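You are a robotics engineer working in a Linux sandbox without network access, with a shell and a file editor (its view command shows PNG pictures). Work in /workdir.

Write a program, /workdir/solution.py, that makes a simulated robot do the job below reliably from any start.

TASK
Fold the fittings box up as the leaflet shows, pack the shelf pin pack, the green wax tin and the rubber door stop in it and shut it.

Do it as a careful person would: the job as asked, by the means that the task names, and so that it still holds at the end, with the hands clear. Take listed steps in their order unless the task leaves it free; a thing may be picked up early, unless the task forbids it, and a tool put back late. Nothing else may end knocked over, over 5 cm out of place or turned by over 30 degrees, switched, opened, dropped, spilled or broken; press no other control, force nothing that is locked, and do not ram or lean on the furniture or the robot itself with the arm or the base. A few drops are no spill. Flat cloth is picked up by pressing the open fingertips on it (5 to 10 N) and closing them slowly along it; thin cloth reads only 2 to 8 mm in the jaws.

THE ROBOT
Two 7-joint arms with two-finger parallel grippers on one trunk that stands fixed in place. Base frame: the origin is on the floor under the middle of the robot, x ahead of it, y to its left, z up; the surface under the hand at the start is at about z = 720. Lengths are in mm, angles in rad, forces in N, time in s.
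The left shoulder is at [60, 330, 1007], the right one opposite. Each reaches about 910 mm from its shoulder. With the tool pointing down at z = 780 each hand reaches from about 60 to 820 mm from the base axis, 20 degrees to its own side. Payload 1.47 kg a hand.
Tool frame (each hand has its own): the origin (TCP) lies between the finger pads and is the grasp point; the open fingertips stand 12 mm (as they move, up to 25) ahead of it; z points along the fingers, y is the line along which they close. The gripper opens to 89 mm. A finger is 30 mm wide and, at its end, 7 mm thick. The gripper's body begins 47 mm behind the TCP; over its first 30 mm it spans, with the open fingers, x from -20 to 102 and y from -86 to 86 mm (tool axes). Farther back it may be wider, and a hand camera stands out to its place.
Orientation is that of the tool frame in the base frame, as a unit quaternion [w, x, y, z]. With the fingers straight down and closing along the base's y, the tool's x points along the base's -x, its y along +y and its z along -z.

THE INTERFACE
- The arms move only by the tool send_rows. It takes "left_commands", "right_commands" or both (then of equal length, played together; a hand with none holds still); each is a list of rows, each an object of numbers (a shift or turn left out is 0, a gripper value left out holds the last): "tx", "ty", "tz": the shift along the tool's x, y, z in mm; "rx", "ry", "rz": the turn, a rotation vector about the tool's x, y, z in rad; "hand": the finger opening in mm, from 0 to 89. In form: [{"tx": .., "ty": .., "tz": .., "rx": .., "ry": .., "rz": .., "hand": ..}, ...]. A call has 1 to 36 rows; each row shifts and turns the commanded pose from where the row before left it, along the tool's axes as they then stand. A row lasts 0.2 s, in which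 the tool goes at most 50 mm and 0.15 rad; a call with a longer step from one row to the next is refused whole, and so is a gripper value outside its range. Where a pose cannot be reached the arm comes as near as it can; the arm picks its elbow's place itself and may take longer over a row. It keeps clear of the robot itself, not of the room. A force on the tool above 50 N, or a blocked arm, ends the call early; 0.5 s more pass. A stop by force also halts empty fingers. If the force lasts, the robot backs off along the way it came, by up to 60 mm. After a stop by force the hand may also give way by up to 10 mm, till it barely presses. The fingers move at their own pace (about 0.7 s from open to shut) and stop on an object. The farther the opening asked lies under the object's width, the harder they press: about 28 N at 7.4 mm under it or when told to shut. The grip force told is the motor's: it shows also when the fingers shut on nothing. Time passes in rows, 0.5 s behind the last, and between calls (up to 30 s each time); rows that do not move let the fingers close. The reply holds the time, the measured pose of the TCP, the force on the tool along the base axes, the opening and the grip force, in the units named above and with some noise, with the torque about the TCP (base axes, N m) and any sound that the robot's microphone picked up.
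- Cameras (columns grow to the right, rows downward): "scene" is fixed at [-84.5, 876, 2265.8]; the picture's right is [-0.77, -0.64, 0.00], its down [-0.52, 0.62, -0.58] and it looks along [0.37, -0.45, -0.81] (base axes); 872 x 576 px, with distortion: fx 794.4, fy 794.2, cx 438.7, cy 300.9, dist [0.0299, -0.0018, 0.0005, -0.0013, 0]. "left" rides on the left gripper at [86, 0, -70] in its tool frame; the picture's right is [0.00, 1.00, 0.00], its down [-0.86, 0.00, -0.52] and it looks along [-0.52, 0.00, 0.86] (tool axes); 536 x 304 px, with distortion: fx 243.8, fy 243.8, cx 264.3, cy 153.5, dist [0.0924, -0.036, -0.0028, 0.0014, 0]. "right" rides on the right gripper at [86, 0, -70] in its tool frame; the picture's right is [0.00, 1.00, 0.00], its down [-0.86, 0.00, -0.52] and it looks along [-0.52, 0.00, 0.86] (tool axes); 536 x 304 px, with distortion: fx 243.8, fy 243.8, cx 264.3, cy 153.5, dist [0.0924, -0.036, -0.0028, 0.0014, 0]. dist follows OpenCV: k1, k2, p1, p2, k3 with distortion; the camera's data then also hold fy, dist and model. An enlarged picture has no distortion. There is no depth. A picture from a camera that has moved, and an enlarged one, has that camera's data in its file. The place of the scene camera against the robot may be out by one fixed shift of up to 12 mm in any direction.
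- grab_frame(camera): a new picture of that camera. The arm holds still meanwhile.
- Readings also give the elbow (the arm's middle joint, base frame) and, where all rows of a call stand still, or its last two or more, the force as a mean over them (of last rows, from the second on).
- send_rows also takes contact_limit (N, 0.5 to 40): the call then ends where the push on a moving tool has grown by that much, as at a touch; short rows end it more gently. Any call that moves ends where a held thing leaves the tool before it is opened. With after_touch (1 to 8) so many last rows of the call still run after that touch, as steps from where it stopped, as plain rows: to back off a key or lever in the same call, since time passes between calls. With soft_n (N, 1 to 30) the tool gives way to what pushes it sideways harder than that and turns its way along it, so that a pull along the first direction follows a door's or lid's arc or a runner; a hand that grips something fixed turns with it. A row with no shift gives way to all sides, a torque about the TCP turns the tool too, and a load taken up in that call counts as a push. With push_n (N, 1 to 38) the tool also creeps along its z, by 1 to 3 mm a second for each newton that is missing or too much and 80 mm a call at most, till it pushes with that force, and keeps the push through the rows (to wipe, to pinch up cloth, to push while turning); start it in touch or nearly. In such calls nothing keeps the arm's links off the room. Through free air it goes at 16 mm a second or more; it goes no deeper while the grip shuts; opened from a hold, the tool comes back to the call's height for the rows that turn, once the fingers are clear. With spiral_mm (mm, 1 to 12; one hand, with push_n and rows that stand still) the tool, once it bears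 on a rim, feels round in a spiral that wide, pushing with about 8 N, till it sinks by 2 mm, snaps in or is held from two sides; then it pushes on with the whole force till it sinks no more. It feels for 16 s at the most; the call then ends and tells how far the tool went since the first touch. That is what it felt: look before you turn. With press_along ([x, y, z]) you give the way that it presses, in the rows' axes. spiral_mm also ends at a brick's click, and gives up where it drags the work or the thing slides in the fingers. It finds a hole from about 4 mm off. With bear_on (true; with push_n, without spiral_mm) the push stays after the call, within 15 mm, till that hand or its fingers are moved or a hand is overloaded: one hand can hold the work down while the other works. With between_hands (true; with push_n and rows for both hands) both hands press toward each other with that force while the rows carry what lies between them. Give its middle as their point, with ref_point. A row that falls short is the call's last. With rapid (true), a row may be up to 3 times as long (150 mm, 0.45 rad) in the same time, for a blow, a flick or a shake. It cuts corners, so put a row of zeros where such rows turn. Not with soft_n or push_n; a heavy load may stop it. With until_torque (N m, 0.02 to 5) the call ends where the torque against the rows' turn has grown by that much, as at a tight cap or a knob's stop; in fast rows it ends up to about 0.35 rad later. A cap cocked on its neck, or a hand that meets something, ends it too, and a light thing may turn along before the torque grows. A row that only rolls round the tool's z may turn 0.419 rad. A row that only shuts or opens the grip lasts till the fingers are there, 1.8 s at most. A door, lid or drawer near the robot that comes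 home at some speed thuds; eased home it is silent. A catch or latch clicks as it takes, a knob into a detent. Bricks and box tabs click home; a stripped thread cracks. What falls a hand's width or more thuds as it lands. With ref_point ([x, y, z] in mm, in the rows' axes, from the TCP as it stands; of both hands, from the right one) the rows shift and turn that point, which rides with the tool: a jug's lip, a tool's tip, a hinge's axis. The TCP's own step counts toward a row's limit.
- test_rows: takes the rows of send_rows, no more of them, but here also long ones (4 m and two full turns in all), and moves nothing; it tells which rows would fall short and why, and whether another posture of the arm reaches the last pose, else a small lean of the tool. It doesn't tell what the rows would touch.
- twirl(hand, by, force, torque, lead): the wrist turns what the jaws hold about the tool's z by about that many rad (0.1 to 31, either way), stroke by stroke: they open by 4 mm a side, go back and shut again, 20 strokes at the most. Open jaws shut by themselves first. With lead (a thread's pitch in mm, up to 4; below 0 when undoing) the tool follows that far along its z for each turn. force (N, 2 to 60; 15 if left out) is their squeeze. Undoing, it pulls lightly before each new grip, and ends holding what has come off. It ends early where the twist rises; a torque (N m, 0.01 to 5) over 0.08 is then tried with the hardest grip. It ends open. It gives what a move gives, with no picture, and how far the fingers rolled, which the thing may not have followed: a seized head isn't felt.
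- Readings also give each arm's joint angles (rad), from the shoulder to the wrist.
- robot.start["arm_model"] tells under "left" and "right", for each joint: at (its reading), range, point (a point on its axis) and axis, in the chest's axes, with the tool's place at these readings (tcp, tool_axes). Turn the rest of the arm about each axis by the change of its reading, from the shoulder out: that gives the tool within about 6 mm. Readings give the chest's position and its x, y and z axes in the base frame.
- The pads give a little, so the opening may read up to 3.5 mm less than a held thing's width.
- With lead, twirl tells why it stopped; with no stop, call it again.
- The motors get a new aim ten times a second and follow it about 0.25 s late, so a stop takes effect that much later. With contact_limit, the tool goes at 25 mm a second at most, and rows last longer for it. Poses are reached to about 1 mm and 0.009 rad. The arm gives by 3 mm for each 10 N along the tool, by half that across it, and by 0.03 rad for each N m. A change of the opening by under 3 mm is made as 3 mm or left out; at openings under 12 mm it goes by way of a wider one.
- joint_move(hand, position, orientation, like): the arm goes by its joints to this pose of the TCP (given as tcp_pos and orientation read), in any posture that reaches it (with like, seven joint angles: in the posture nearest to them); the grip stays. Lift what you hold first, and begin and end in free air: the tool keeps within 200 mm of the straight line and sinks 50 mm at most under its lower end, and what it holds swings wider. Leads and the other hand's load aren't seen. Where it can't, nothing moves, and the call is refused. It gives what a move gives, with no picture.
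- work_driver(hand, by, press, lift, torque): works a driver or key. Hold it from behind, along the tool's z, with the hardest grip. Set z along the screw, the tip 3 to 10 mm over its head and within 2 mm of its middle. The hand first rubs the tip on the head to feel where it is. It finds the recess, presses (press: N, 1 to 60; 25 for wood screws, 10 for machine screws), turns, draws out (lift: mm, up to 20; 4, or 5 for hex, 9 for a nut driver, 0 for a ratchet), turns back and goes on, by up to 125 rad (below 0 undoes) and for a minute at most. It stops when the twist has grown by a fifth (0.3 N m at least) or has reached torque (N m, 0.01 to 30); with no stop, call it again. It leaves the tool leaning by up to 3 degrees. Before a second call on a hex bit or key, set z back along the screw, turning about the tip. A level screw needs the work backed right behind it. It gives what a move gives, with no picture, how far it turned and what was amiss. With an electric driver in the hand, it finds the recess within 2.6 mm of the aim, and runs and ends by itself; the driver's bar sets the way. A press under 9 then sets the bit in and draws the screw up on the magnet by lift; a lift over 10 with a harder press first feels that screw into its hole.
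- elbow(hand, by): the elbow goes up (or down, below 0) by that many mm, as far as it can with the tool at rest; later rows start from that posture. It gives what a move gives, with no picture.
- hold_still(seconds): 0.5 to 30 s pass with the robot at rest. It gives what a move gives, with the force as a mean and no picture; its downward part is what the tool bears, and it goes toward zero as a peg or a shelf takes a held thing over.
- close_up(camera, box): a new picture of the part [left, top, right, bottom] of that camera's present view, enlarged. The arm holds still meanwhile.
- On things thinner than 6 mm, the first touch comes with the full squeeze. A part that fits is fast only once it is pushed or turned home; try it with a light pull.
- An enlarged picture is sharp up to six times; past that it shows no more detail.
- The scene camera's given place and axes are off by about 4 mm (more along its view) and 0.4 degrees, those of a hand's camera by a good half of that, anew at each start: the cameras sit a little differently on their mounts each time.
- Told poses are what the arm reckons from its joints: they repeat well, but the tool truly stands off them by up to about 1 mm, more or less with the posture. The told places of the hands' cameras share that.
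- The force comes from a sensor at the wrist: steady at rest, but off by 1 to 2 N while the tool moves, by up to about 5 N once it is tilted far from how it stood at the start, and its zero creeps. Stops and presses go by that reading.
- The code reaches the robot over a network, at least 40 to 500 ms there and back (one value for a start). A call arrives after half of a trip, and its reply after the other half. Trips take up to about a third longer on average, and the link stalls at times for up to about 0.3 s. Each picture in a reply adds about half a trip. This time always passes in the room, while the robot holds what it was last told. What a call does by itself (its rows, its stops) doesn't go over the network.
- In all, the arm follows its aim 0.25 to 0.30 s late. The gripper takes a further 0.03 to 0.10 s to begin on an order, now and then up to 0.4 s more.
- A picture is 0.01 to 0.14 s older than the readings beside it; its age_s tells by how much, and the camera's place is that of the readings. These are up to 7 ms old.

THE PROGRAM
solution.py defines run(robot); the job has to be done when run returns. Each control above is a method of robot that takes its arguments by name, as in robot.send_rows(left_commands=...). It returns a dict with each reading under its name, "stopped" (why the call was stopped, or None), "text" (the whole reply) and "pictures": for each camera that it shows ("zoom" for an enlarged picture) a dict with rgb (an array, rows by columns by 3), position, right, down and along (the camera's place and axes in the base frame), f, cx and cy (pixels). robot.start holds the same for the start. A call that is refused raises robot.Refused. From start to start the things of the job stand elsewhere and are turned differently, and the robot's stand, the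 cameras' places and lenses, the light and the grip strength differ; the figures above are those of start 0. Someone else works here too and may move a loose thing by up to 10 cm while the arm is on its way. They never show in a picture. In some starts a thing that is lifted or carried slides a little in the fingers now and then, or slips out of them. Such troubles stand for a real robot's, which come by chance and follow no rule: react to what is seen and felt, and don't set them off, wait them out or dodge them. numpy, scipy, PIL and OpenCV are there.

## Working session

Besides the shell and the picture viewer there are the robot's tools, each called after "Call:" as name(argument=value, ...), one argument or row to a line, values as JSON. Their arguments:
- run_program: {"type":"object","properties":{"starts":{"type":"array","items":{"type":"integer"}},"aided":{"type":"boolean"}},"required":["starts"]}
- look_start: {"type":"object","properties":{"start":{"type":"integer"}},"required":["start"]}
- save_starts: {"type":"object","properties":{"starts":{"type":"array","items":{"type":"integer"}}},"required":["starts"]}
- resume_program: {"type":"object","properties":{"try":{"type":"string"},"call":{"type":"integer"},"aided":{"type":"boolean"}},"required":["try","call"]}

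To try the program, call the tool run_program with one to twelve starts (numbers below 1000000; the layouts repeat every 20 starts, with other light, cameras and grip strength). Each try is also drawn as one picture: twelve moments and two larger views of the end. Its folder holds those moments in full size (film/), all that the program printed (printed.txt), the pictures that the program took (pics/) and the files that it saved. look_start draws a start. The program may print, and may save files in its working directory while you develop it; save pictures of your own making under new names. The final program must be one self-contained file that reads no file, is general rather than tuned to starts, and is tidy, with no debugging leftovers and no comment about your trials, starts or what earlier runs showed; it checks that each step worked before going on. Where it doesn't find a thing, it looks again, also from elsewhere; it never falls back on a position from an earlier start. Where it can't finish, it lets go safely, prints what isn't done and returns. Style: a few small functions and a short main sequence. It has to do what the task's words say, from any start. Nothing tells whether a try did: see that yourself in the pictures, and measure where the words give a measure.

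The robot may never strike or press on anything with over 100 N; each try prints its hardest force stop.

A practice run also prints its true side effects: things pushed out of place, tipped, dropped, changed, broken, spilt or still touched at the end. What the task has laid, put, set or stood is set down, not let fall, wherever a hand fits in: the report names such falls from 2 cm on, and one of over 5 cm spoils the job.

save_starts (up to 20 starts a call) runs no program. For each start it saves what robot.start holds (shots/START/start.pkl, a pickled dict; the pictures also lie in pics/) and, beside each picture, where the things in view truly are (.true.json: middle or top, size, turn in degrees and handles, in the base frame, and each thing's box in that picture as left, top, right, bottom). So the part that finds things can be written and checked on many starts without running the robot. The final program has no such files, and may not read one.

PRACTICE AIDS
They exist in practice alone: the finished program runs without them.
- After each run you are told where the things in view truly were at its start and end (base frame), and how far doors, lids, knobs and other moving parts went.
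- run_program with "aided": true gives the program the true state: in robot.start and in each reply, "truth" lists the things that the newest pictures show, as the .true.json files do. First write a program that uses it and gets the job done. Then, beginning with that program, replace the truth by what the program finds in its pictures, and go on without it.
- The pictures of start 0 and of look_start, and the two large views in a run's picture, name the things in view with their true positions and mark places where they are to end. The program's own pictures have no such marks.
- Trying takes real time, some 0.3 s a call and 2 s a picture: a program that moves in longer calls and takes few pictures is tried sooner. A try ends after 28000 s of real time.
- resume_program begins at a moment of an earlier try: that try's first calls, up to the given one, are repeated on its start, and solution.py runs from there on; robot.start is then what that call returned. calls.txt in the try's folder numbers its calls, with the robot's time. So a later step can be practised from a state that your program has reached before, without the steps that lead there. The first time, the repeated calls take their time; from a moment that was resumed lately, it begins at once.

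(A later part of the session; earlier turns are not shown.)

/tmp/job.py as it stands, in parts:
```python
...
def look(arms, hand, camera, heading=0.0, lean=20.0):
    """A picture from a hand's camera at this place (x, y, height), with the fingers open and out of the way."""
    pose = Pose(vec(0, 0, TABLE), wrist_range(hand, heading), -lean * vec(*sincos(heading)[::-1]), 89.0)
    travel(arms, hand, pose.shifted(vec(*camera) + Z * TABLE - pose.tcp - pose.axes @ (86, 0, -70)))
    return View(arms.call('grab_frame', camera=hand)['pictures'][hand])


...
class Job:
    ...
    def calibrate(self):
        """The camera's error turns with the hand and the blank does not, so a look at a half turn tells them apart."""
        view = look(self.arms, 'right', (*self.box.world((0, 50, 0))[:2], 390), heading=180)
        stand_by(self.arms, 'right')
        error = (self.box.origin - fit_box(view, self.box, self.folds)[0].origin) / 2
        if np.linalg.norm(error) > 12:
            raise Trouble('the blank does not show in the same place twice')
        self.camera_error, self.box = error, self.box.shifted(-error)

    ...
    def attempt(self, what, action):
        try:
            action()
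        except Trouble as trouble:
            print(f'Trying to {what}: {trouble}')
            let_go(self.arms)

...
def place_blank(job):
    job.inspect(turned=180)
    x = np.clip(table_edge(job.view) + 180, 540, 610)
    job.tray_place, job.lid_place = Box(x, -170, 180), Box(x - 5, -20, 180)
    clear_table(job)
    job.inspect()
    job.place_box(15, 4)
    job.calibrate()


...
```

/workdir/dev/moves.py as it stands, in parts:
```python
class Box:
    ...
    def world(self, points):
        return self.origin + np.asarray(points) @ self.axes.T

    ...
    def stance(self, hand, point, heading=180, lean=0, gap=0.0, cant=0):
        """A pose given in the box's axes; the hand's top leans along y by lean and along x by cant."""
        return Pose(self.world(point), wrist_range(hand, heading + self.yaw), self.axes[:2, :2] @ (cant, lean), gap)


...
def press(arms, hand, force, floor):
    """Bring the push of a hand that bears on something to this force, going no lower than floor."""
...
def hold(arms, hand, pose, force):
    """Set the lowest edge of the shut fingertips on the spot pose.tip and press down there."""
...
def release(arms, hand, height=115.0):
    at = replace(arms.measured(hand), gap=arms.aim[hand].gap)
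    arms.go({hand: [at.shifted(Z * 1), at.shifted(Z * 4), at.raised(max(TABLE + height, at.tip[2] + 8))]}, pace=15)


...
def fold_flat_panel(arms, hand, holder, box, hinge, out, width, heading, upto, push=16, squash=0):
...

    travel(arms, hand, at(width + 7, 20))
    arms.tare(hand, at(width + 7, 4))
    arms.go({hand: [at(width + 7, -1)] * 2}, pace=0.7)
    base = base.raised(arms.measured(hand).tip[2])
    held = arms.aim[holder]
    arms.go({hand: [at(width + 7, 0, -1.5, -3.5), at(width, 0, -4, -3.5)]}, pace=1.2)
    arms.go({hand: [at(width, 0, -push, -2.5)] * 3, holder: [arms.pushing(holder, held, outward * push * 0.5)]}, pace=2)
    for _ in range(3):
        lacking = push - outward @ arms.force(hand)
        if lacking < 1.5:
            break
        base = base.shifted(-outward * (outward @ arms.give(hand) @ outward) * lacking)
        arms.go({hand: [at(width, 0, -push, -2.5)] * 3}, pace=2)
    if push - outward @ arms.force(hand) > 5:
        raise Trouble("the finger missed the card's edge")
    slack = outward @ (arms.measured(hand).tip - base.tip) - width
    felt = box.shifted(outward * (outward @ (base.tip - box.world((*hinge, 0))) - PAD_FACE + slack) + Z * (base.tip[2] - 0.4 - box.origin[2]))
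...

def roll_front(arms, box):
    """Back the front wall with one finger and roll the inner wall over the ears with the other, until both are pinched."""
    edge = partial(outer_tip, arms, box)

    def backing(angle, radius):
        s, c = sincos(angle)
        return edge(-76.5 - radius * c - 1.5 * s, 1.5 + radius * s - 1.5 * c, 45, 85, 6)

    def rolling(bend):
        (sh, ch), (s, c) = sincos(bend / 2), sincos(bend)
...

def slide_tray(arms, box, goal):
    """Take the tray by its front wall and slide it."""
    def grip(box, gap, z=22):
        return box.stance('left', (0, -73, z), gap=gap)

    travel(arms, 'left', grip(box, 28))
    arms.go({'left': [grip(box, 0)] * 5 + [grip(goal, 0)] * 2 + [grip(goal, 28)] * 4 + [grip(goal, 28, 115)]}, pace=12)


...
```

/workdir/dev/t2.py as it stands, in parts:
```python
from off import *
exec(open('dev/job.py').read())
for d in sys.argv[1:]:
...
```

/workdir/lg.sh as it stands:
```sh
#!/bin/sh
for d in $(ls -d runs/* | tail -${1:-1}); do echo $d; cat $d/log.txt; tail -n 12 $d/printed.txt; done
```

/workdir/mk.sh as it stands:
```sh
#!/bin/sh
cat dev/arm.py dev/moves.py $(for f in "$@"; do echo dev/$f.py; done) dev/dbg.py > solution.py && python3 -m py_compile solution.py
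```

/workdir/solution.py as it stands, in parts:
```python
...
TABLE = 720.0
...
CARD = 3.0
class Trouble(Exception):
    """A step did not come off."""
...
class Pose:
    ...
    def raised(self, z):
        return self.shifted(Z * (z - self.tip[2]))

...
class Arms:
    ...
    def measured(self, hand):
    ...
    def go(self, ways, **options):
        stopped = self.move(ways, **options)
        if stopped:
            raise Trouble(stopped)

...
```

```bash
cd /workdir && ./lg.sh | grep -v "travel:\|stand_by" | cut -c1-190
```

```text
runs/079_start5
[347] roll_front:470 L(-24,-84,57.6) F(-1,0,1) w84.8 R(-1,47,3.7) F(-0,2,29)  front_wall=51 inner_wall=26 Lback_ear=88 Lfront_ear=89 Lside=91 Rback_ear=88 Rfront_ear=89 Rside=91 wall_top=53 
[348] roll_front:471 L(-24,-47,53.7) F(0,-7,3) w87.2 R(-1,47,3.7) F(-1,2,29)  front_wall=90 Lfront_ear=90 Rfront_ear=90 
[349] roll_front:472 L(-24,-61,27.0) F(-2,-7,7) w35.1 R(0,47,3.4) F(-0,4,29)  inner_wall=37 Lfront_ear=94 Rfront_ear=94 wall_top=84 
[350] roll_front:474 L(-24,-71,22.7) F(1,1,2) w17.6 R(-1,47,3.4) F(-0,3,29)  front_wall=88 inner_wall=74 Lfront_ear=90 Rfront_ear=90 wall_top=88 
[351] roll_front:479 L(-26,-73,10.1) F(-1,0,4) w14.0 R(-0,47,3.5) F(-1,3,29)  front_wall=89 inner_wall=102 wall_top=71 
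[352] roll_front:479 L(-24,-74,7.6) F(-1,-3,1) w9.7 R(-0,47,3.5) F(-0,3,29)  front_wall=90 inner_wall=99 wall_top=82 
   >> heard: click, click
[353] release:289<press_tabs_home:487 R(1,45,113.0) F(0,0,0)  box=(561,-183,722,182,0) 
[357] hold:282<press_tabs_home:488 R(72,-75,60.2) F(-0,0,-0)   
[358] hold:283<press_tabs_home:488 R(72,-75,49.6) F(-0,0,7)   
[359] press:275<hold:284 R(72,-75,49.2) F(1,0,14)   
[360] press:275<press_tabs_home:490 L(-25,-74,7.6) F(-3,1,-0) w9.2 R(72,-74,48.9) F(3,1,34)  inner_wall=98 wall_top=83 
[361] press:275<press_tabs_home:490 L(-25,-74,7.6) F(-3,1,-0) w9.2 R(72,-74,48.7) F(1,0,33)  inner_wall=96 wall_top=84 
[362] press_tabs_home:491 L(-24,-74,8.1) F(-0,0,0) w30.4 R(72,-74,48.1) F(0,0,32)  inner_wall=87 wall_top=92 
[363] press:275<press_tabs_home:492 R(72,-75,48.0) F(2,-0,34)  inner_wall=86 wall_top=93 
[364] press:275<press_tabs_home:495 R(72,-75,48.2) F(-1,-0,22)  front_wall=89 
[365] press:275<press_tabs_home:495 R(72,-74,48.3) F(-2,-1,18)  front_wall=90 
[366] press:275<press_tabs_home:495 R(72,-75,48.2) F(1,-0,21)   
[367] press_tabs_home:496 L(-24,-74,7.8) F(-0,0,0) w9.2 R(72,-75,48.2) F(1,0,21)  wall_top=94 
[368] press:275<press_tabs_home:490 R(72,-75,48.0) F(2,0,35)   
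[369] press_tabs_home:491 L(-24,-74,8.2) F(-1,0,-0) w30.4 R(72,-75,48.0) F(2,0,34)  inner_wall=85 
[370] press:275<press_tabs_home:492 R(72,-75,48.0) F(1,0,34)  front_wall=89 
[371] press:275<press_tabs_home:495 R(72,-75,48.2) F(-3,-0,21)   
[372] press:275<press_tabs_home:495 R(72,-75,48.2) F(1,0,21)   
[373] press_tabs_home:496 L(-25,-74,8.4) F(-1,-0,2) w9.7 R(72,-75,48.1) F(1,1,21)  inner_wall=86 
[374] press:275<press_tabs_home:490 R(72,-75,48.0) F(1,-1,32)   
[375] press_tabs_home:491 L(-24,-74,9.0) F(-1,-0,0) w30.4 R(72,-75,48.0) F(1,-1,32)  inner_wall=85 
[376] press:275<press_tabs_home:492 R(72,-75,48.0) F(0,-0,35)   
[377] press:275<press_tabs_home:495 R(72,-75,48.1) F(-1,0,22)   
[378] press_tabs_home:496 L(-24,-74,7.7) F(-0,-1,1) w9.2 R(72,-75,48.1) F(-1,1,23)  inner_wall=86 
[379] press:275<press_tabs_home:490 R(72,-75,48.0) F(1,-1,32)   
[380] press:275<press_tabs_home:490 R(72,-75,48.0) F(-1,-0,33)   
[381] press_tabs_home:491 L(-24,-74,8.1) F(-0,0,0) w29.5 R(72,-75,48.0) F(-1,-0,33)  inner_wall=85 
[382] press:275<press_tabs_home:492 R(72,-75,48.0) F(0,-0,35)  inner_wall=84 wall_top=95 
[383] press:275<press_tabs_home:495 R(72,-75,48.1) F(-1,0,22)   
[384] press_tabs_home:496 L(-24,-74,7.9) F(-0,0,0) w9.7 R(72,-75,48.1) F(-1,0,22)  inner_wall=86 
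[385] press_tabs_home:497 L(-24,-74,98.4) F(-1,0,-0) w30.4 R(72,-75,48.1) F(-1,-0,23)  inner_wall=84 
[386] release:289<press_tabs_home:498 R(72,-75,114.5) F(-0,0,0)   
[387]    
```

```bash
cd /workdir && python3 - <<'E'
p='dev/moves.py'; s=open(p).read()
old=s[s.index("    for _ in range(3):\n        gap = arms.measured('left').gap"):s.index("def slide_tray")]
new='''

def pinch_front(arms, box):
    """The tabs drag on the floor: where the two walls have not met, pinch them again lower down."""
    edge = partial(outer_tip, arms, box)
    for _ in range(4):
        gap = arms.measured('left').gap
        if 4 * CARD < gap < 8 * CARD:
            lower = [edge(-79, z, 0, gap + 8) for z in (21, 21, 7, 7)]
            arms.go({'left': lower + [edge(-78, 7, 0, gap)] + [edge(-73, 8, 0)] * 6}, pace=4)
    if not 2.6 * CARD < arms.measured('left').gap < 6 * CARD:
        raise Trouble('the inner wall did not roll over')


def press_tabs_home(arms, box):
    """The right hand presses on the wall's top as the left lets go of it, until both tabs have clicked into their slots."""
    opened = replace(arms.aim['left'], gap=30)
    release(arms, 'right')
    hold(arms, 'right', box.stance('right', (72, -73, 51), 90, cant=20), 15)
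    for _ in range(3):
        press(arms, 'right', 34, TABLE + 42)
        arms.go({'left': [opened] * 4})
        press(arms, 'right', 36, TABLE + 42)
        if arms.clicks >= 2:
            break
        press(arms, 'right', 20, TABLE + 42)
        arms.go({'left': [replace(opened, gap=0)] * 5})
    arms.go({'left': [opened] * 3 + [opened.raised(TABLE + 110)]}, pace=10)
    release(arms, 'right')


'''
s=s.replace(old,new); open(p,'w').write(s)
p='dev/job.py'; s=open(p).read()
s=s.replace('''        roll_front(arms, box)
''','''        arms.clicks = 0
        roll_front(arms, box)
        pinch_front(arms, box)
''')
s=s.replace('''        view = look(self.arms, 'right', (*self.box.world((0, 50, 0))[:2], 390), heading=180)
''','''        x, y, _ = self.box.world((0, 50, 0))
        view = look(self.arms, 'right', (min(x, 550), y, 390), heading=180)
''')
s=s.replace("    job.calibrate()\n","    job.attempt('check the camera', job.calibrate)\n")
open(p,'w').write(s)
E
./mk.sh see job; sed -n '/^def roll_front/,/^def press_tabs/p' solution.py | tail -22
```

```text
        return edge(y - gap * c, z - gap * s, lean, gap, 2, -up)

    arms.go({'left': [edge(-130, 40, 45, 85), edge(-115, 27, 45, 85)]}, pace=8)
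    arms.go({'left': twice(backing(*step) for step in ((55, 35), (75, 30), (90, 20)))}, pace=4, spin=0.06)
    arms.go({'left': twice(rolling(bend) for bend in (70, 90, 105, 120, 135))}, pace=4, spin=0.06)
    ends = [closing(-51, 20, 5), closing(-55, 18, -6), closing(-60, 18, -8, 3), closing(-65, 18, -8, 6), closing(-70, 18, -8, 6)]
    arms.go({'left': twice(twice(ends)) + [replace(ends[-1], gap=0)] * 5 + [edge(-73, 21, 0)] * 2}, pace=4, spin=0.06)


def pinch_front(arms, box):
    """The tabs drag on the floor: where the two walls have not met, pinch them again lower down."""
    edge = partial(outer_tip, arms, box)
    for _ in range(4):
        gap = arms.measured('left').gap
        if 4 * CARD < gap < 8 * CARD:
            lower = [edge(-79, z, 0, gap + 8) for z in (21, 21, 7, 7)]
            arms.go({'left': lower + [edge(-78, 7, 0, gap)] + [edge(-73, 8, 0)] * 6}, pace=4)
    if not 2.6 * CARD < arms.measured('left').gap < 6 * CARD:
        raise Trouble('the inner wall did not roll over')


def press_tabs_home(arms, box):
```

Call:
run_program(
  starts=[15,5,19,11],
  aided=true,
)

```text
start 15: the program crashed; ended at 382 s after 173 calls; force stops 0; side effects: none; picture: runs/080_start15/film.png
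truly, at the start (base frame, mm): fittings box middle [592.0, -46.0, 722.0], turned -167.0 degrees; shelf pin pack middle [488.0, 175.0, 733.0], turned 3.0 degrees; fittings box inside top [593.0, -48.0, 723.0], turned -167.0 degrees; green wax tin middle [695.0, 179.0, 732.0], turned -108.0 degrees; rubber door stop middle [739.0, 300.0, 735.0], turned 87.0 degrees; fittings box back wall middle [615.0, -143.0, 722.0], turned to -0.1 degrees (shut 90.0, open 0.0); fittings box lid middle [637.0, -234.0, 721.0], turned to 0.1 degrees (shut 90.0, open 0.0); fittings box right back ear middle [494.0, -171.0, 722.0], turned to 0.0 degrees (shut 90.0, open 0.0); fittings box right lid wing middle [526.0, -263.0, 721.0], turned to 0.0 degrees (shut 90.0, open 0.0); fittings box right side middle [471.0, -75.0, 722.0], turned to -0.0 degrees (shut 90.0, open 0.0); fittings box left back ear middle [736.0, -114.0, 722.0], turned to 0.0 degrees (shut 90.0, open 0.0); fittings box lid flap middle [657.0, -321.0, 721.0], turned to -0.0 degrees (shut 90.0, open 0.0); fittings box left lid wing middle [748.0, -211.0, 721.0], turned to 0.0 degrees (shut 90.0, open 0.0); watch cushion middle [483.0, 420.0, 737.0], turned -90.0 degrees; fittings box left side middle [713.0, -18.0, 722.0], turned to -0.0 degrees (shut 90.0, open 0.0); watch cushion middle [563.0, 420.0, 737.0], turned -90.0 degrees
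truly, at the end (base frame, mm): fittings box middle [604.0, -162.0, 722.0], turned -177.0 degrees; shelf pin pack middle [488.0, 175.0, 733.0], turned 3.0 degrees; fittings box inside top [604.0, -164.0, 723.0], turned -177.0 degrees; green wax tin middle [695.0, 179.0, 732.0], turned -108.0 degrees; rubber door stop middle [739.0, 300.0, 735.0], turned 87.0 degrees; fittings box left side middle [708.0, -157.0, 744.0], turned to 83.2 degrees (shut 90.0, open 0.0); fittings box left front ear middle [723.0, -62.0, 742.0], turned to -42.4 degrees (shut 90.0, open 0.0); fittings box inner wall middle [596.0, -12.0, 722.0], turned to 0.3 degrees (shut 90.0, open 0.0); fittings box left back ear middle [731.0, -248.0, 742.0], turned to -44.0 degrees (shut 90.0, open 0.0); fittings box wall top middle [598.0, -37.0, 722.0], turned to -0.0 degrees (shut 90.0, open 0.0); fittings box front wall middle [599.0, -63.0, 722.0], turned to -0.4 degrees (shut 90.0, open 0.0); fittings box right front ear middle [528.0, -93.0, 744.0], turned to 89.7 degrees (shut 90.0, open 0.0); fittings box back wall middle [609.0, -262.0, 722.0], turned to 0.1 degrees (shut 90.0, open 0.0); fittings box right side middle [503.0, -168.0, 744.0], turned to 90.9 degrees (shut 90.0, open 0.0); fittings box right back ear middle [533.0, -241.0, 744.0], turned to 87.7 degrees (shut 90.0, open 0.0); fittings box left lid wing middle [729.0, -352.0, 722.0], turned to 0.0 degrees (shut 90.0, open 0.0)
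truly, parts that move: fittings box back wall turns from 90 (shut) to 0 (open) degrees: -0.1 at the start, -0.1 to 0.1 on the way, 0.1 at the end; fittings box lid turns from 90 (shut) to 0 (open) degrees: 0.1 at the start, 0 to 0.1 on the way, 0.1 at the end; fittings box right back ear turns from 90 (shut) to 0 (open) degrees: 0 at the start, -78.9 to 167.9 on the way, 87.7 at the end; fittings box right lid wing turns from 90 (shut) to 0 (open) degrees: 0 at the start, 0 to 0.1 on the way, 0.1 at the end; fittings box right side turns from 90 (shut) to 0 (open) degrees: -0 at the start, -0 to 161.2 on the way, 90.9 at the end; fittings box left back ear turns from 90 (shut) to 0 (open) degrees: 0 at the start, -78.7 to 0 on the way, -44 at the end; fittings box lid flap turns from 90 (shut) to 0 (open) degrees: -0 at the start, -0 to -0 on the way, 0 at the end; fittings box left lid wing turns from 90 (shut) to 0 (open) degrees: 0 at the start, 0 to 0 on the way, 0 at the end
^^^^^
  File "solution.py", line 990, in fold_ears
    job.bend(f'fold the {side} ears in', action, {f'{side} side': (86, 90, 100), f'{side} front ear': inside, f'{side} back ear': inside})
    ~~~~~~~~^^^^^^^^^^^^^^^^^^^^^^^^^^^^^^^^^^^^^^^^^^^^^^^^^^^^^^^^^^^^^^^^^^^^^^^^^^^^^^^^^^^^^^^^^^^^^^^^^^^^^^^^^^^^^^^^^^^^^^^^^^^^^^
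  File "solution.py", line 933, in bend
    self.work(what, act, done)
    ~~~~~~~~~^^^^^^^^^^^^^^^^^
  File "solution.py", line 908, in work
    self.attempt(what, action)
    ~~~~~~~~~~~~^^^^^^^^^^^^^^
  File "solution.py", line 903, in attempt
    let_go(self.arms)
    ~~~~~~^^^^^^^^^^^
  File "solution.py", line 765, in let_go
    release(arms, hand, 150)
    ~~~~~~~^^^^^^^^^^^^^^^^^
  File "solution.py", line 289, in release
    arms.go({hand: [at.shifted(Z * 1), at.shifted(Z * 4), at.raised(max(TABLE + height, at.tip[2] + 8))]}, pace=15)
    ~~~~~~~^^^^^^^^^^^^^^^^^^^^^^^^^^^^^^^^^^^^^^^^^^^^^^^^^^^^^^^^^^^^^^^^^^^^^^^^^^^^^^^^^^^^^^^^^^^^^^^^^^^^^^^^
  File "solution.py", line 198, in go
    stopped = self.move(ways, **options)
  File "solution.py", line 193, in move
    self.check_reached(hand)
    ~~~~~~~~~~~~~~~~~~^^^^^^
  File "solution.py", line 226, in check_reached
    raise Trouble(f'the {hand} hand cannot reach {aim.tip.round()}')
<run_path>.Trouble: the right hand cannot reach [ 716. -118.  870.]

During handling of the above exception, another exception occurred:

Traceback (most recent call last):
  File "solution.py", line 1096, in run
    let_go(job.arms)
    ~~~~~~^^^^^^^^^^
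  File "solution.py", line 765, in let_go
    release(arms, hand, 150)
    ~~~~~~~^^^^^^^^^^^^^^^^^
  File "solution.py", line 289, in release
    arms.go({hand: [at.shifted(Z * 1), at.shifted(Z * 4), at.raised(max(TABLE + height, at.tip[2] + 8))]}, pace=15)
    ~~~~~~~^^^^^^^^^^^^^^^^^^^^^^^^^^^^^^^^^^^^^^^^^^^^^^^^^^^^^^^^^^^^^^^^^^^^^^^^^^^^^^^^^^^^^^^^^^^^^^^^^^^^^^^^
  File "solution.py", line 198, in go
    stopped = self.move(ways, **options)
  File "solution.py", line 193, in move
    self.check_reached(hand)
    ~~~~~~~~~~~~~~~~~~^^^^^^
  File "solution.py", line 226, in check_reached
    raise Trouble(f'the {hand} hand cannot reach {aim.tip.round()}')
<run_path>.Trouble: the right hand cannot reach [ 716. -118.  870.]

start 5: the program ran to its end; ended at 1208 s after 555 calls; force stops 0; side effects: none; picture: runs/080_start5/film.png
truly, at the start (base frame, mm): fittings box middle [606.0, -271.0, 722.0], turned -147.0 degrees; shelf pin pack middle [453.0, 151.0, 733.0], turned -44.0 degrees; fittings box inside top [607.0, -273.0, 723.0], turned -147.0 degrees; green wax tin middle [508.0, -48.0, 732.0], turned 109.0 degrees; rubber door stop middle [540.0, 103.0, 735.0], turned -31.0 degrees; watch cushion middle [513.0, 270.0, 737.0], turned -90.0 degrees; watch cushion middle [433.0, 270.0, 737.0], turned -90.0 degrees; watch cushion middle [593.0, 270.0, 737.0], turned -90.0 degrees; fittings box right side middle [503.0, -339.0, 722.0], turned to -0.0 degrees (shut 90.0, open 0.0); fittings box right front ear middle [447.0, -254.0, 722.0], turned to -0.0 degrees (shut 90.0, open 0.0); short divider middle [565.0, 340.0, 753.0], turned 0.0 degrees; fittings box front wall middle [552.0, -188.0, 722.0], turned to -0.0 degrees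 (shut 90.0, open 0.0); fittings box wall top middle [537.0, -167.0, 722.0], turned to 0.0 degrees (shut 90.0, open 0.0); fittings box right back ear middle [557.0, -422.0, 722.0], turned to 0.0 degrees (shut 90.0, open 0.0); fittings box back wall middle [661.0, -354.0, 722.0], turned to -0.1 degrees (shut 90.0, open 0.0); fittings box inner wall middle [523.0, -145.0, 722.0], turned to 0.0 degrees (shut 90.0, open 0.0)
truly, at the end (base frame, mm): fittings box middle [549.0, -16.0, 721.0], turned 180.0 degrees; green wax tin middle [508.0, 6.0, 735.0], turned 106.0 degrees; rubber door stop middle [508.0, -49.0, 738.0], turned -34.0 degrees; watch cushion middle [433.0, 270.0, 737.0], turned -90.0 degrees; watch cushion middle [513.0, 270.0, 737.0], turned -90.0 degrees; fittings box wall top middle [549.0, 57.0, 766.0], turned to 94.0 degrees (shut 90.0, open 0.0); watch cushion middle [593.0, 270.0, 737.0], turned -90.0 degrees; fittings box front wall middle [549.0, 61.0, 744.0], turned to 89.4 degrees (shut 90.0, open 0.0); short divider middle [565.0, 340.0, 753.0], turned 0.0 degrees; fittings box inner wall middle [549.0, 54.0, 744.0], turned to 85.1 degrees (shut 90.0, open 0.0); short divider middle [565.0, 370.0, 753.0], turned 0.0 degrees; fittings box right side middle [448.0, -16.0, 744.0], turned to 91.0 degrees (shut 90.0, open 0.0); fittings box right lid wing middle [453.0, -21.0, 748.0], turned to 90.5 degrees (shut 90.0, open 0.0); short divider middle [565.0, 400.0, 753.0], turned 0.0 degrees; fittings box lid middle [549.0, -23.0, 765.0], turned to 94.1 degrees (shut 90.0, open 0.0); ring pad middle [673.0, 270.0, 735.0], turned -90.0 degrees
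truly, parts that move: fittings box right side turns from 90 (shut) to 0 (open) degrees: -0 at the start, -0 to 161.2 on the way, 91 at the end; fittings box right front ear turns from 90 (shut) to 0 (open) degrees: -0 at the start, -78.9 to 169.4 on the way, 89.6 at the end; fittings box front wall turns from 90 (shut) to 0 (open) degrees: -0 at the start, -0.9 to 90.5 on the way, 89.4 at the end; fittings box wall top turns from 90 (shut) to 0 (open) degrees: 0 at the start, -0.2 to 98.2 on the way, 94 at the end; fittings box right back ear turns from 90 (shut) to 0 (open) degrees: 0 at the start, -78.9 to 168.2 on the way, 89.4 at the end; fittings box back wall turns from 90 (shut) to 0 (open) degrees: -0.1 at the start, -0.2 to 90.6 on the way, 87.3 at the end; fittings box inner wall turns from 90 (shut) to 0 (open) degrees: 0 at the start, -0.4 to 108.9 on the way, 85.1 at the end; fittings box right lid wing turns from 90 (shut) to 0 (open) degrees: 0 at the start, 0 to 172 on the way, 90.5 at the end

start 19: the program ran to its end; ended at 1155 s after 511 calls; force stops 0; side effects: none; picture: runs/080_start19/film.png
truly, at the start (base frame, mm): fittings box middle [608.0, -225.0, 721.0], turned -161.0 degrees; shelf pin pack middle [480.0, 125.0, 733.0], turned 52.0 degrees; fittings box inside top [609.0, -226.0, 723.0], turned -161.0 degrees; green wax tin middle [459.0, 9.0, 732.0], turned -151.0 degrees; rubber door stop middle [673.0, 178.0, 735.0], turned -117.0 degrees; watch cushion middle [513.0, 270.0, 737.0], turned -90.0 degrees; watch cushion middle [593.0, 270.0, 737.0], turned -90.0 degrees; watch cushion middle [433.0, 270.0, 737.0], turned -90.0 degrees; short divider middle [565.0, 340.0, 753.0], turned 0.0 degrees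; short divider middle [565.0, 370.0, 753.0], turned 0.0 degrees; ring pad middle [673.0, 270.0, 735.0], turned -90.0 degrees; short divider middle [565.0, 400.0, 753.0], turned 0.0 degrees; long divider middle [565.0, 430.0, 753.0], turned 0.0 degrees; fittings box right side middle [491.0, -265.0, 721.0], turned to 0.0 degrees (shut 90.0, open 0.0); fittings box right front ear middle [458.0, -168.0, 721.0], turned to -0.0 degrees (shut 90.0, open 0.0); long divider middle [565.0, 460.0, 753.0], turned 0.0 degrees
truly, at the end (base frame, mm): rubber door stop middle [504.0, -47.0, 738.0], turned -117.0 degrees; watch cushion middle [433.0, 270.0, 737.0], turned -90.0 degrees; watch cushion middle [513.0, 270.0, 737.0], turned -90.0 degrees; watch cushion middle [593.0, 270.0, 737.0], turned -90.0 degrees; fittings box front wall middle [548.0, 57.0, 744.0], turned to 89.4 degrees (shut 90.0, open 0.0); fittings box right side middle [447.0, -20.0, 744.0], turned to 90.6 degrees (shut 90.0, open 0.0); fittings box right lid wing middle [451.0, -24.0, 748.0], turned to 89.8 degrees (shut 90.0, open 0.0); fittings box lid middle [548.0, -27.0, 765.0], turned to 94.0 degrees (shut 90.0, open 0.0); ring pad middle [673.0, 270.0, 735.0], turned -90.0 degrees; fittings box back wall middle [548.0, -97.0, 744.0], turned to 87.3 degrees (shut 90.0, open 0.0)
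truly, parts that move: fittings box right side turns from 90 (shut) to 0 (open) degrees: 0 at the start, 0 to 161.3 on the way, 90.6 at the end; fittings box right front ear turns from 90 (shut) to 0 (open) degrees: -0 at the start, -78.9 to 169 on the way, 89.6 at the end; fittings box back wall turns from 90 (shut) to 0 (open) degrees: -0 at the start, -0.1 to 90.6 on the way, 87.3 at the end; fittings box right back ear turns from 90 (shut) to 0 (open) degrees: 0 at the start, -78.9 to 169.2 on the way, 89.4 at the end; fittings box right lid wing turns from 90 (shut) to 0 (open) degrees: 0 at the start, 0 to 172 on the way, 89.8 at the end; fittings box lid turns from 90 (shut) to 0 (open) degrees: 0 at the start, -0.1 to 94 on the way, 94 at the end; fittings box lid flap turns from 90 (shut) to 0 (open) degrees: 0 at the start, 0 to 106.5 on the way, 85.6 at the end; fittings box front wall turns from 90 (shut) to 0 (open) degrees: -0 at the start, -0.6 to 90.5 on the way, 89.4 at the end

start 11: the program ran to its end; ended at 1133 s after 507 calls; force stops 0; side effects: none; picture: runs/080_start11/film.png
truly, at the start (base frame, mm): fittings box middle [555.0, -116.0, 722.0], turned -156.0 degrees; shelf pin pack middle [438.0, 127.0, 733.0], turned -14.0 degrees; fittings box inside top [555.0, -118.0, 723.0], turned -156.0 degrees; green wax tin middle [625.0, 112.0, 732.0], turned 50.0 degrees; rubber door stop middle [528.0, 71.0, 737.0], turned 77.0 degrees; watch cushion middle [433.0, 270.0, 737.0], turned -90.0 degrees; watch cushion middle [513.0, 270.0, 737.0], turned -90.0 degrees; fittings box inner wall middle [494.0, 22.0, 721.0], turned to -0.0 degrees (shut 90.0, open 0.0); fittings box wall top middle [504.0, -2.0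, 722.0], turned to -0.0 degrees (shut 90.0, open 0.0); watch cushion middle [593.0, 270.0, 737.0], turned -90.0 degrees; fittings box front wall middle [515.0, -25.0, 722.0], turned to -0.0 degrees (shut 90.0, open 0.0); fittings box right side middle [441.0, -166.0, 722.0], turned to -0.0 degrees (shut 90.0, open 0.0); short divider middle [565.0, 340.0, 753.0], turned 0.0 degrees; fittings box right back ear middle [481.0, -256.0, 721.0], turned to 0.0 degrees (shut 90.0, open 0.0); fittings box right front ear middle [400.0, -73.0, 722.0], turned to -0.0 degrees (shut 90.0, open 0.0); short divider middle [565.0, 370.0, 753.0], turned 0.0 degrees
truly, at the end (base frame, mm): rubber door stop middle [500.0, -39.0, 738.0], turned 64.0 degrees; watch cushion middle [433.0, 270.0, 737.0], turned -90.0 degrees; watch cushion middle [513.0, 270.0, 737.0], turned -90.0 degrees; fittings box wall top middle [545.0, 56.0, 767.0], turned to 90.5 degrees (shut 90.0, open 0.0); watch cushion middle [593.0, 270.0, 737.0], turned -90.0 degrees; fittings box front wall middle [545.0, 60.0, 744.0], turned to 89.3 degrees (shut 90.0, open 0.0); fittings box lid flap middle [545.0, 48.0, 745.0], turned to 85.5 degrees (shut 90.0, open 0.0); fittings box right side middle [444.0, -18.0, 744.0], turned to 90.5 degrees (shut 90.0, open 0.0); fittings box right lid wing middle [448.0, -22.0, 748.0], turned to 89.0 degrees (shut 90.0, open 0.0); fittings box lid middle [545.0, -24.0, 765.0], turned to 94.1 degrees (shut 90.0, open 0.0); ring pad middle [673.0, 270.0, 735.0], turned -90.0 degrees; fittings box left side middle [646.0, -17.0, 744.0], turned to 91.2 degrees (shut 90.0, open 0.0)
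truly, parts that move: fittings box inner wall turns from 90 (shut) to 0 (open) degrees: -0 at the start, -0 to 109.6 on the way, 88.6 at the end; fittings box wall top turns from 90 (shut) to 0 (open) degrees: -0 at the start, -0.2 to 97.6 on the way, 90.5 at the end; fittings box front wall turns from 90 (shut) to 0 (open) degrees: -0 at the start, -0.7 to 90.5 on the way, 89.3 at the end; fittings box right side turns from 90 (shut) to 0 (open) degrees: -0 at the start, -0 to 161.3 on the way, 90.5 at the end; fittings box right back ear turns from 90 (shut) to 0 (open) degrees: 0 at the start, -78.9 to 171.5 on the way, 89.4 at the end; fittings box right front ear turns from 90 (shut) to 0 (open) degrees: -0 at the start, -78.9 to 171.3 on the way, 89.6 at the end; fittings box right lid wing turns from 90 (shut) to 0 (open) degrees: 0 at the start, 0 to 172 on the way, 89 at the end; fittings box lid turns from 90 (shut) to 0 (open) degrees: 0 at the start, -0.1 to 94.1 on the way, 94.1 at the end
```

```bash
cd /workdir; ls; wc -l dev/arm.py dev/moves.py dev/see.py dev/job.py dev/dbg.py; cat mk.sh; cat dev/arm.py
```

```text
__pycache__
dev
lg.sh
mk.sh
pics
runs
shots
sm.py
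solution.py
start0
view
  226 dev/arm.py
  352 dev/moves.py
  142 dev/see.py
  377 dev/job.py
   71 dev/dbg.py
 1168 total
#!/bin/sh
cat dev/arm.py dev/moves.py $(for f in "$@"; do echo dev/$f.py; done) dev/dbg.py > solution.py && python3 -m py_compile solution.py
import re
import numpy as np
import cv2
from dataclasses import dataclass, replace
from functools import partial
from scipy.spatial.transform import Rotation

TABLE = 720.0
X, Y, Z = np.eye(3)
HANDS = ('left', 'right')
JOINT_STIFFNESS = np.array([1500., 1500., 1000., 1000., 1000., 800., 800.])   # N m / rad
TOOL_GIVE = np.diag([0.15, 0.15, 0.3])                                        # mm / N
ELBOW_OUT = [-0.7, 0.85, 0.9, 1.8, -0.7, 0.9]
SHOULDER = {'left': (60, 330, 1007), 'right': (60, -330, 1007)}
PAD_WIDTH, PAD_THICK, PAD_FACE = 31.0, 7.0, 5.5
CARD = 3.0


class Trouble(Exception):
    """A step did not come off."""


def vec(*a):
    return np.array(a, float)


def unit(v):
    return np.asarray(v, float) / np.linalg.norm(v)


def turn(axis, degrees):
    return Rotation.from_rotvec(unit(axis) * np.radians(degrees)).as_matrix()


def sincos(degrees):
    return np.sin(np.radians(degrees)), np.cos(np.radians(degrees))


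def wrap(degrees, middle=0.0):
    return (degrees - middle + 180.0) % 360.0 - 180.0 + middle


def wrist_range(hand, heading):
    """The same heading, in the range through which this wrist can roll."""
    return wrap(heading, 32.0 if hand == 'right' else -32.0)


def finger_reach(gap):
    """How far the fingertips stand ahead of the TCP at this opening."""
    return np.sqrt(55.0 ** 2 - (gap / 2 - 9) ** 2) - 30.0


def tool_axes(heading, lean):
    """Fingers down, camera side toward heading, top leaning by lean (degrees toward x and y)."""
    upright = turn(Z, heading) @ np.diag([1., -1., -1.])
    return Rotation.from_rotvec(np.radians([-lean[1], lean[0], 0])).as_matrix() @ upright


@dataclass
class Pose:
    tip: np.ndarray      # the point midway between the fingertips
    heading: float
    lean: np.ndarray
    gap: float

    @property
    def axes(self):
        return tool_axes(self.heading, self.lean)

    @property
    def tcp(self):
        return self.tip - self.axes[:, 2] * finger_reach(self.gap)

    def shifted(self, by):
        return replace(self, tip=self.tip + by)

    def raised(self, z):
        return self.shifted(Z * (z - self.tip[2]))

    def toward(self, other, t):
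        return Pose(*(a + (b - a) * t for a, b in zip(vars(self).values(), vars(other).values())))


class Arms:
    """Both arms, moved along ways of poses."""

    def __init__(self, robot):
        self.robot, self.last = robot, robot.start
        self.carrying, self.clicks = False, 0
        self.model = robot.start['arm_model']
        self.aim, self.zero = {}, {hand: np.zeros(3) for hand in HANDS}
        for hand in HANDS:
            self.resync(hand)

    def call(self, control, **arguments):
        reply = getattr(self.robot, control)(**arguments)
        self.clicks += ''.join(re.findall('heard:.*', reply['text'])).count('click')
        if 'left_tcp_pos' in reply:
            self.last = reply
        return reply

    def measured(self, hand):
        w, x, y, z = self.last[hand + '_orientation']
        axes = Rotation.from_quat([x, y, z, w]).as_matrix()
        up, gap = -axes[:, 2], self.last[hand + '_opening']
        lean = up[:2] / max(np.hypot(*up[:2]), 1e-9) * np.degrees(np.arccos(min(up[2], 1.0)))
        ahead = tool_axes(0, lean).T @ axes[:, 0]
        heading = wrist_range(hand, np.degrees(np.arctan2(-ahead[1], ahead[0])))
        return Pose(self.last[hand + '_tcp_pos'] + axes[:, 2] * finger_reach(gap), heading, lean, gap)

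    def force(self, hand):
        return self.last[hand + '_wrist_force'] - self.zero[hand]

    def tare(self, hand, pose):
        """Come to rest at a pose in free air and take the force and the pose read there as true."""
        self.go({hand: [pose] * 3}, pace=10)
        self.zero[hand] = np.array(self.last[hand + '_wrist_force'])
        self.resync(hand)

    def resync(self, hand):
        now = self.measured(hand)
        gap = self.aim[hand].gap if hand in self.aim else now.gap
        self.aim[hand] = replace(now, gap=gap).shifted(now.axes[:, 2] * (finger_reach(gap) - finger_reach(now.gap)))

    def kinematics(self, hand, joints):
        """The TCP, the tool's axes and the 6 x 7 Jacobian at these joint angles."""
        model = self.model[hand]
        moved, shift, points, axes = np.eye(3), np.zeros(3), [], []
        for angle, at, point, axis in zip(joints, model['at'], model['point'], model['axis']):
            points.append(moved @ point + shift)
            axes.append(moved @ axis)
            step = turn(axes[-1], np.degrees(angle - at))
            moved, shift = step @ moved, step @ (shift - points[-1]) + points[-1]
        tcp = moved @ model['tcp'] + shift
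        jacobian = np.c_[np.cross(axes, tcp - np.array(points)), axes].T
        return tcp + self.last['chest position'], moved @ np.transpose(model['tool_axes']), jacobian

    def posture(self, hand, pose):
        """Joint angles for a pose, with the elbow out to the side, away from where the shoulder locks."""
        roll = np.radians(30 + (pose.heading if hand == 'left' else -pose.heading))
        joints, scale = vec(*ELBOW_OUT, roll), vec(300, 300, 300, 1, 1, 1)
        for _ in range(40):
            tcp, axes, jacobian = self.kinematics(hand, joints)
            miss = np.r_[pose.tcp - tcp, Rotation.from_matrix(pose.axes @ axes.T).as_rotvec()] / scale
            joints += np.linalg.pinv(jacobian / scale[:, None], 1e-3) @ miss * min(1, 0.2 / (np.linalg.norm(miss) + 1e-9))
        return joints

    def give(self, hand):
        """The tool's shift for each newton that acts on it (3 x 3), in the present posture."""
        levers = self.kinematics(hand, self.last[hand + '_joint angles'])[2][:3]
        tool = self.aim[hand].axes
        return levers / JOINT_STIFFNESS @ levers.T / 1000 + tool @ TOOL_GIVE @ tool.T

    def pushing(self, hand, pose, force):
        """The pose to ask for so that the tool stands at pose while it pushes with force."""
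        return pose.shifted(self.give(hand) @ force)

    def steps(self, hand, way, pace, spin):
        here, out = self.aim[hand], []
        for there in way:
            angle = Rotation.from_matrix(here.axes.T @ there.axes).magnitude()
            angle = max(angle, np.radians(abs(there.heading - here.heading)))
            n = int(max(np.linalg.norm(there.tcp - here.tcp) / pace, angle / spin, 0)) + 1
            out += [here.toward(there, (i + 1) / n) for i in range(n)]
            here = there
        return out

    def row(self, here, there):
        shift = here.axes.T @ (there.tcp - here.tcp)
        spin = Rotation.from_matrix(here.axes.T @ there.axes).as_rotvec()
        return dict(zip(('tx', 'ty', 'tz', 'rx', 'ry', 'rz', 'hand'),
                        map(float, (*shift, *spin, np.clip(there.gap, 0, 89)))))

    def move(self, ways, pace=35.0, spin=0.125, **options):
        """Take each named hand through its poses. Returns why it was stopped, or None."""
        plans = {hand: self.steps(hand, way, pace, spin) for hand, way in ways.items()}
        while any(plans.values()):
            count = min(36, max(map(len, plans.values())))
            parts = {hand: (plan + [plan[-1] if plan else self.aim[hand]] * count)[:count] for hand, plan in plans.items()}
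            rows = {hand + '_commands': [self.row(*pair) for pair in zip([self.aim[hand]] + part, part)]
                    for hand, part in parts.items()}
            stopped = self.call('send_rows', **rows, **options)['stopped']
            if stopped and 'left the tool' in stopped and not self.carrying:
                count = int(re.search(r'row (\d+)', stopped).group(1))
                self.recover({hand: part[count - 1] for hand, part in parts.items()})
            elif stopped:
                for hand in HANDS:
                    self.resync(hand)
                return stopped
            else:
                for hand, part in parts.items():
                    self.aim[hand] = part[-1]
                    self.check_reached(hand)
            plans = {hand: plan[count:] for hand, plan in plans.items()}
        return None

    def go(self, ways, **options):
        stopped = self.move(ways, **options)
        if stopped:
            raise Trouble(stopped)

    def settle(self, hand, pose):
        """Go to a pose in free air by the joints, with the elbow out to the side, if there is such a way."""
        x, y, z, w = Rotation.from_matrix(pose.axes).as_quat()
        try:
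            self.call('joint_move', hand=hand, position=pose.tcp.tolist(), orientation=[w, x, y, z],
                      like=self.posture(hand, pose).tolist())
        except self.robot.Refused:
            return
        self.resync(hand)

    def recover(self, poses):
        """Card that slides off a finger stops the call and slackens both hands: take up the aims again."""
        self.aim.update(poses)
        aims = dict(self.aim)
        for hand in HANDS:
            self.resync(hand)
        for hand in sorted(HANDS, key=lambda hand: hand in poses):
            self.move({hand: [aims[hand]]}, pace=6)

    def check_reached(self, hand):
        is_at, aim = self.measured(hand), self.aim[hand]
        miss = is_at.tcp - aim.tcp - self.give(hand) @ self.force(hand)
        if np.linalg.norm(miss) > 12 or Rotation.from_matrix(is_at.axes.T @ aim.axes).magnitude() > 0.1:
            self.resync(hand)
            raise Trouble(f'the {hand} hand cannot reach {aim.tip.round()}')
```

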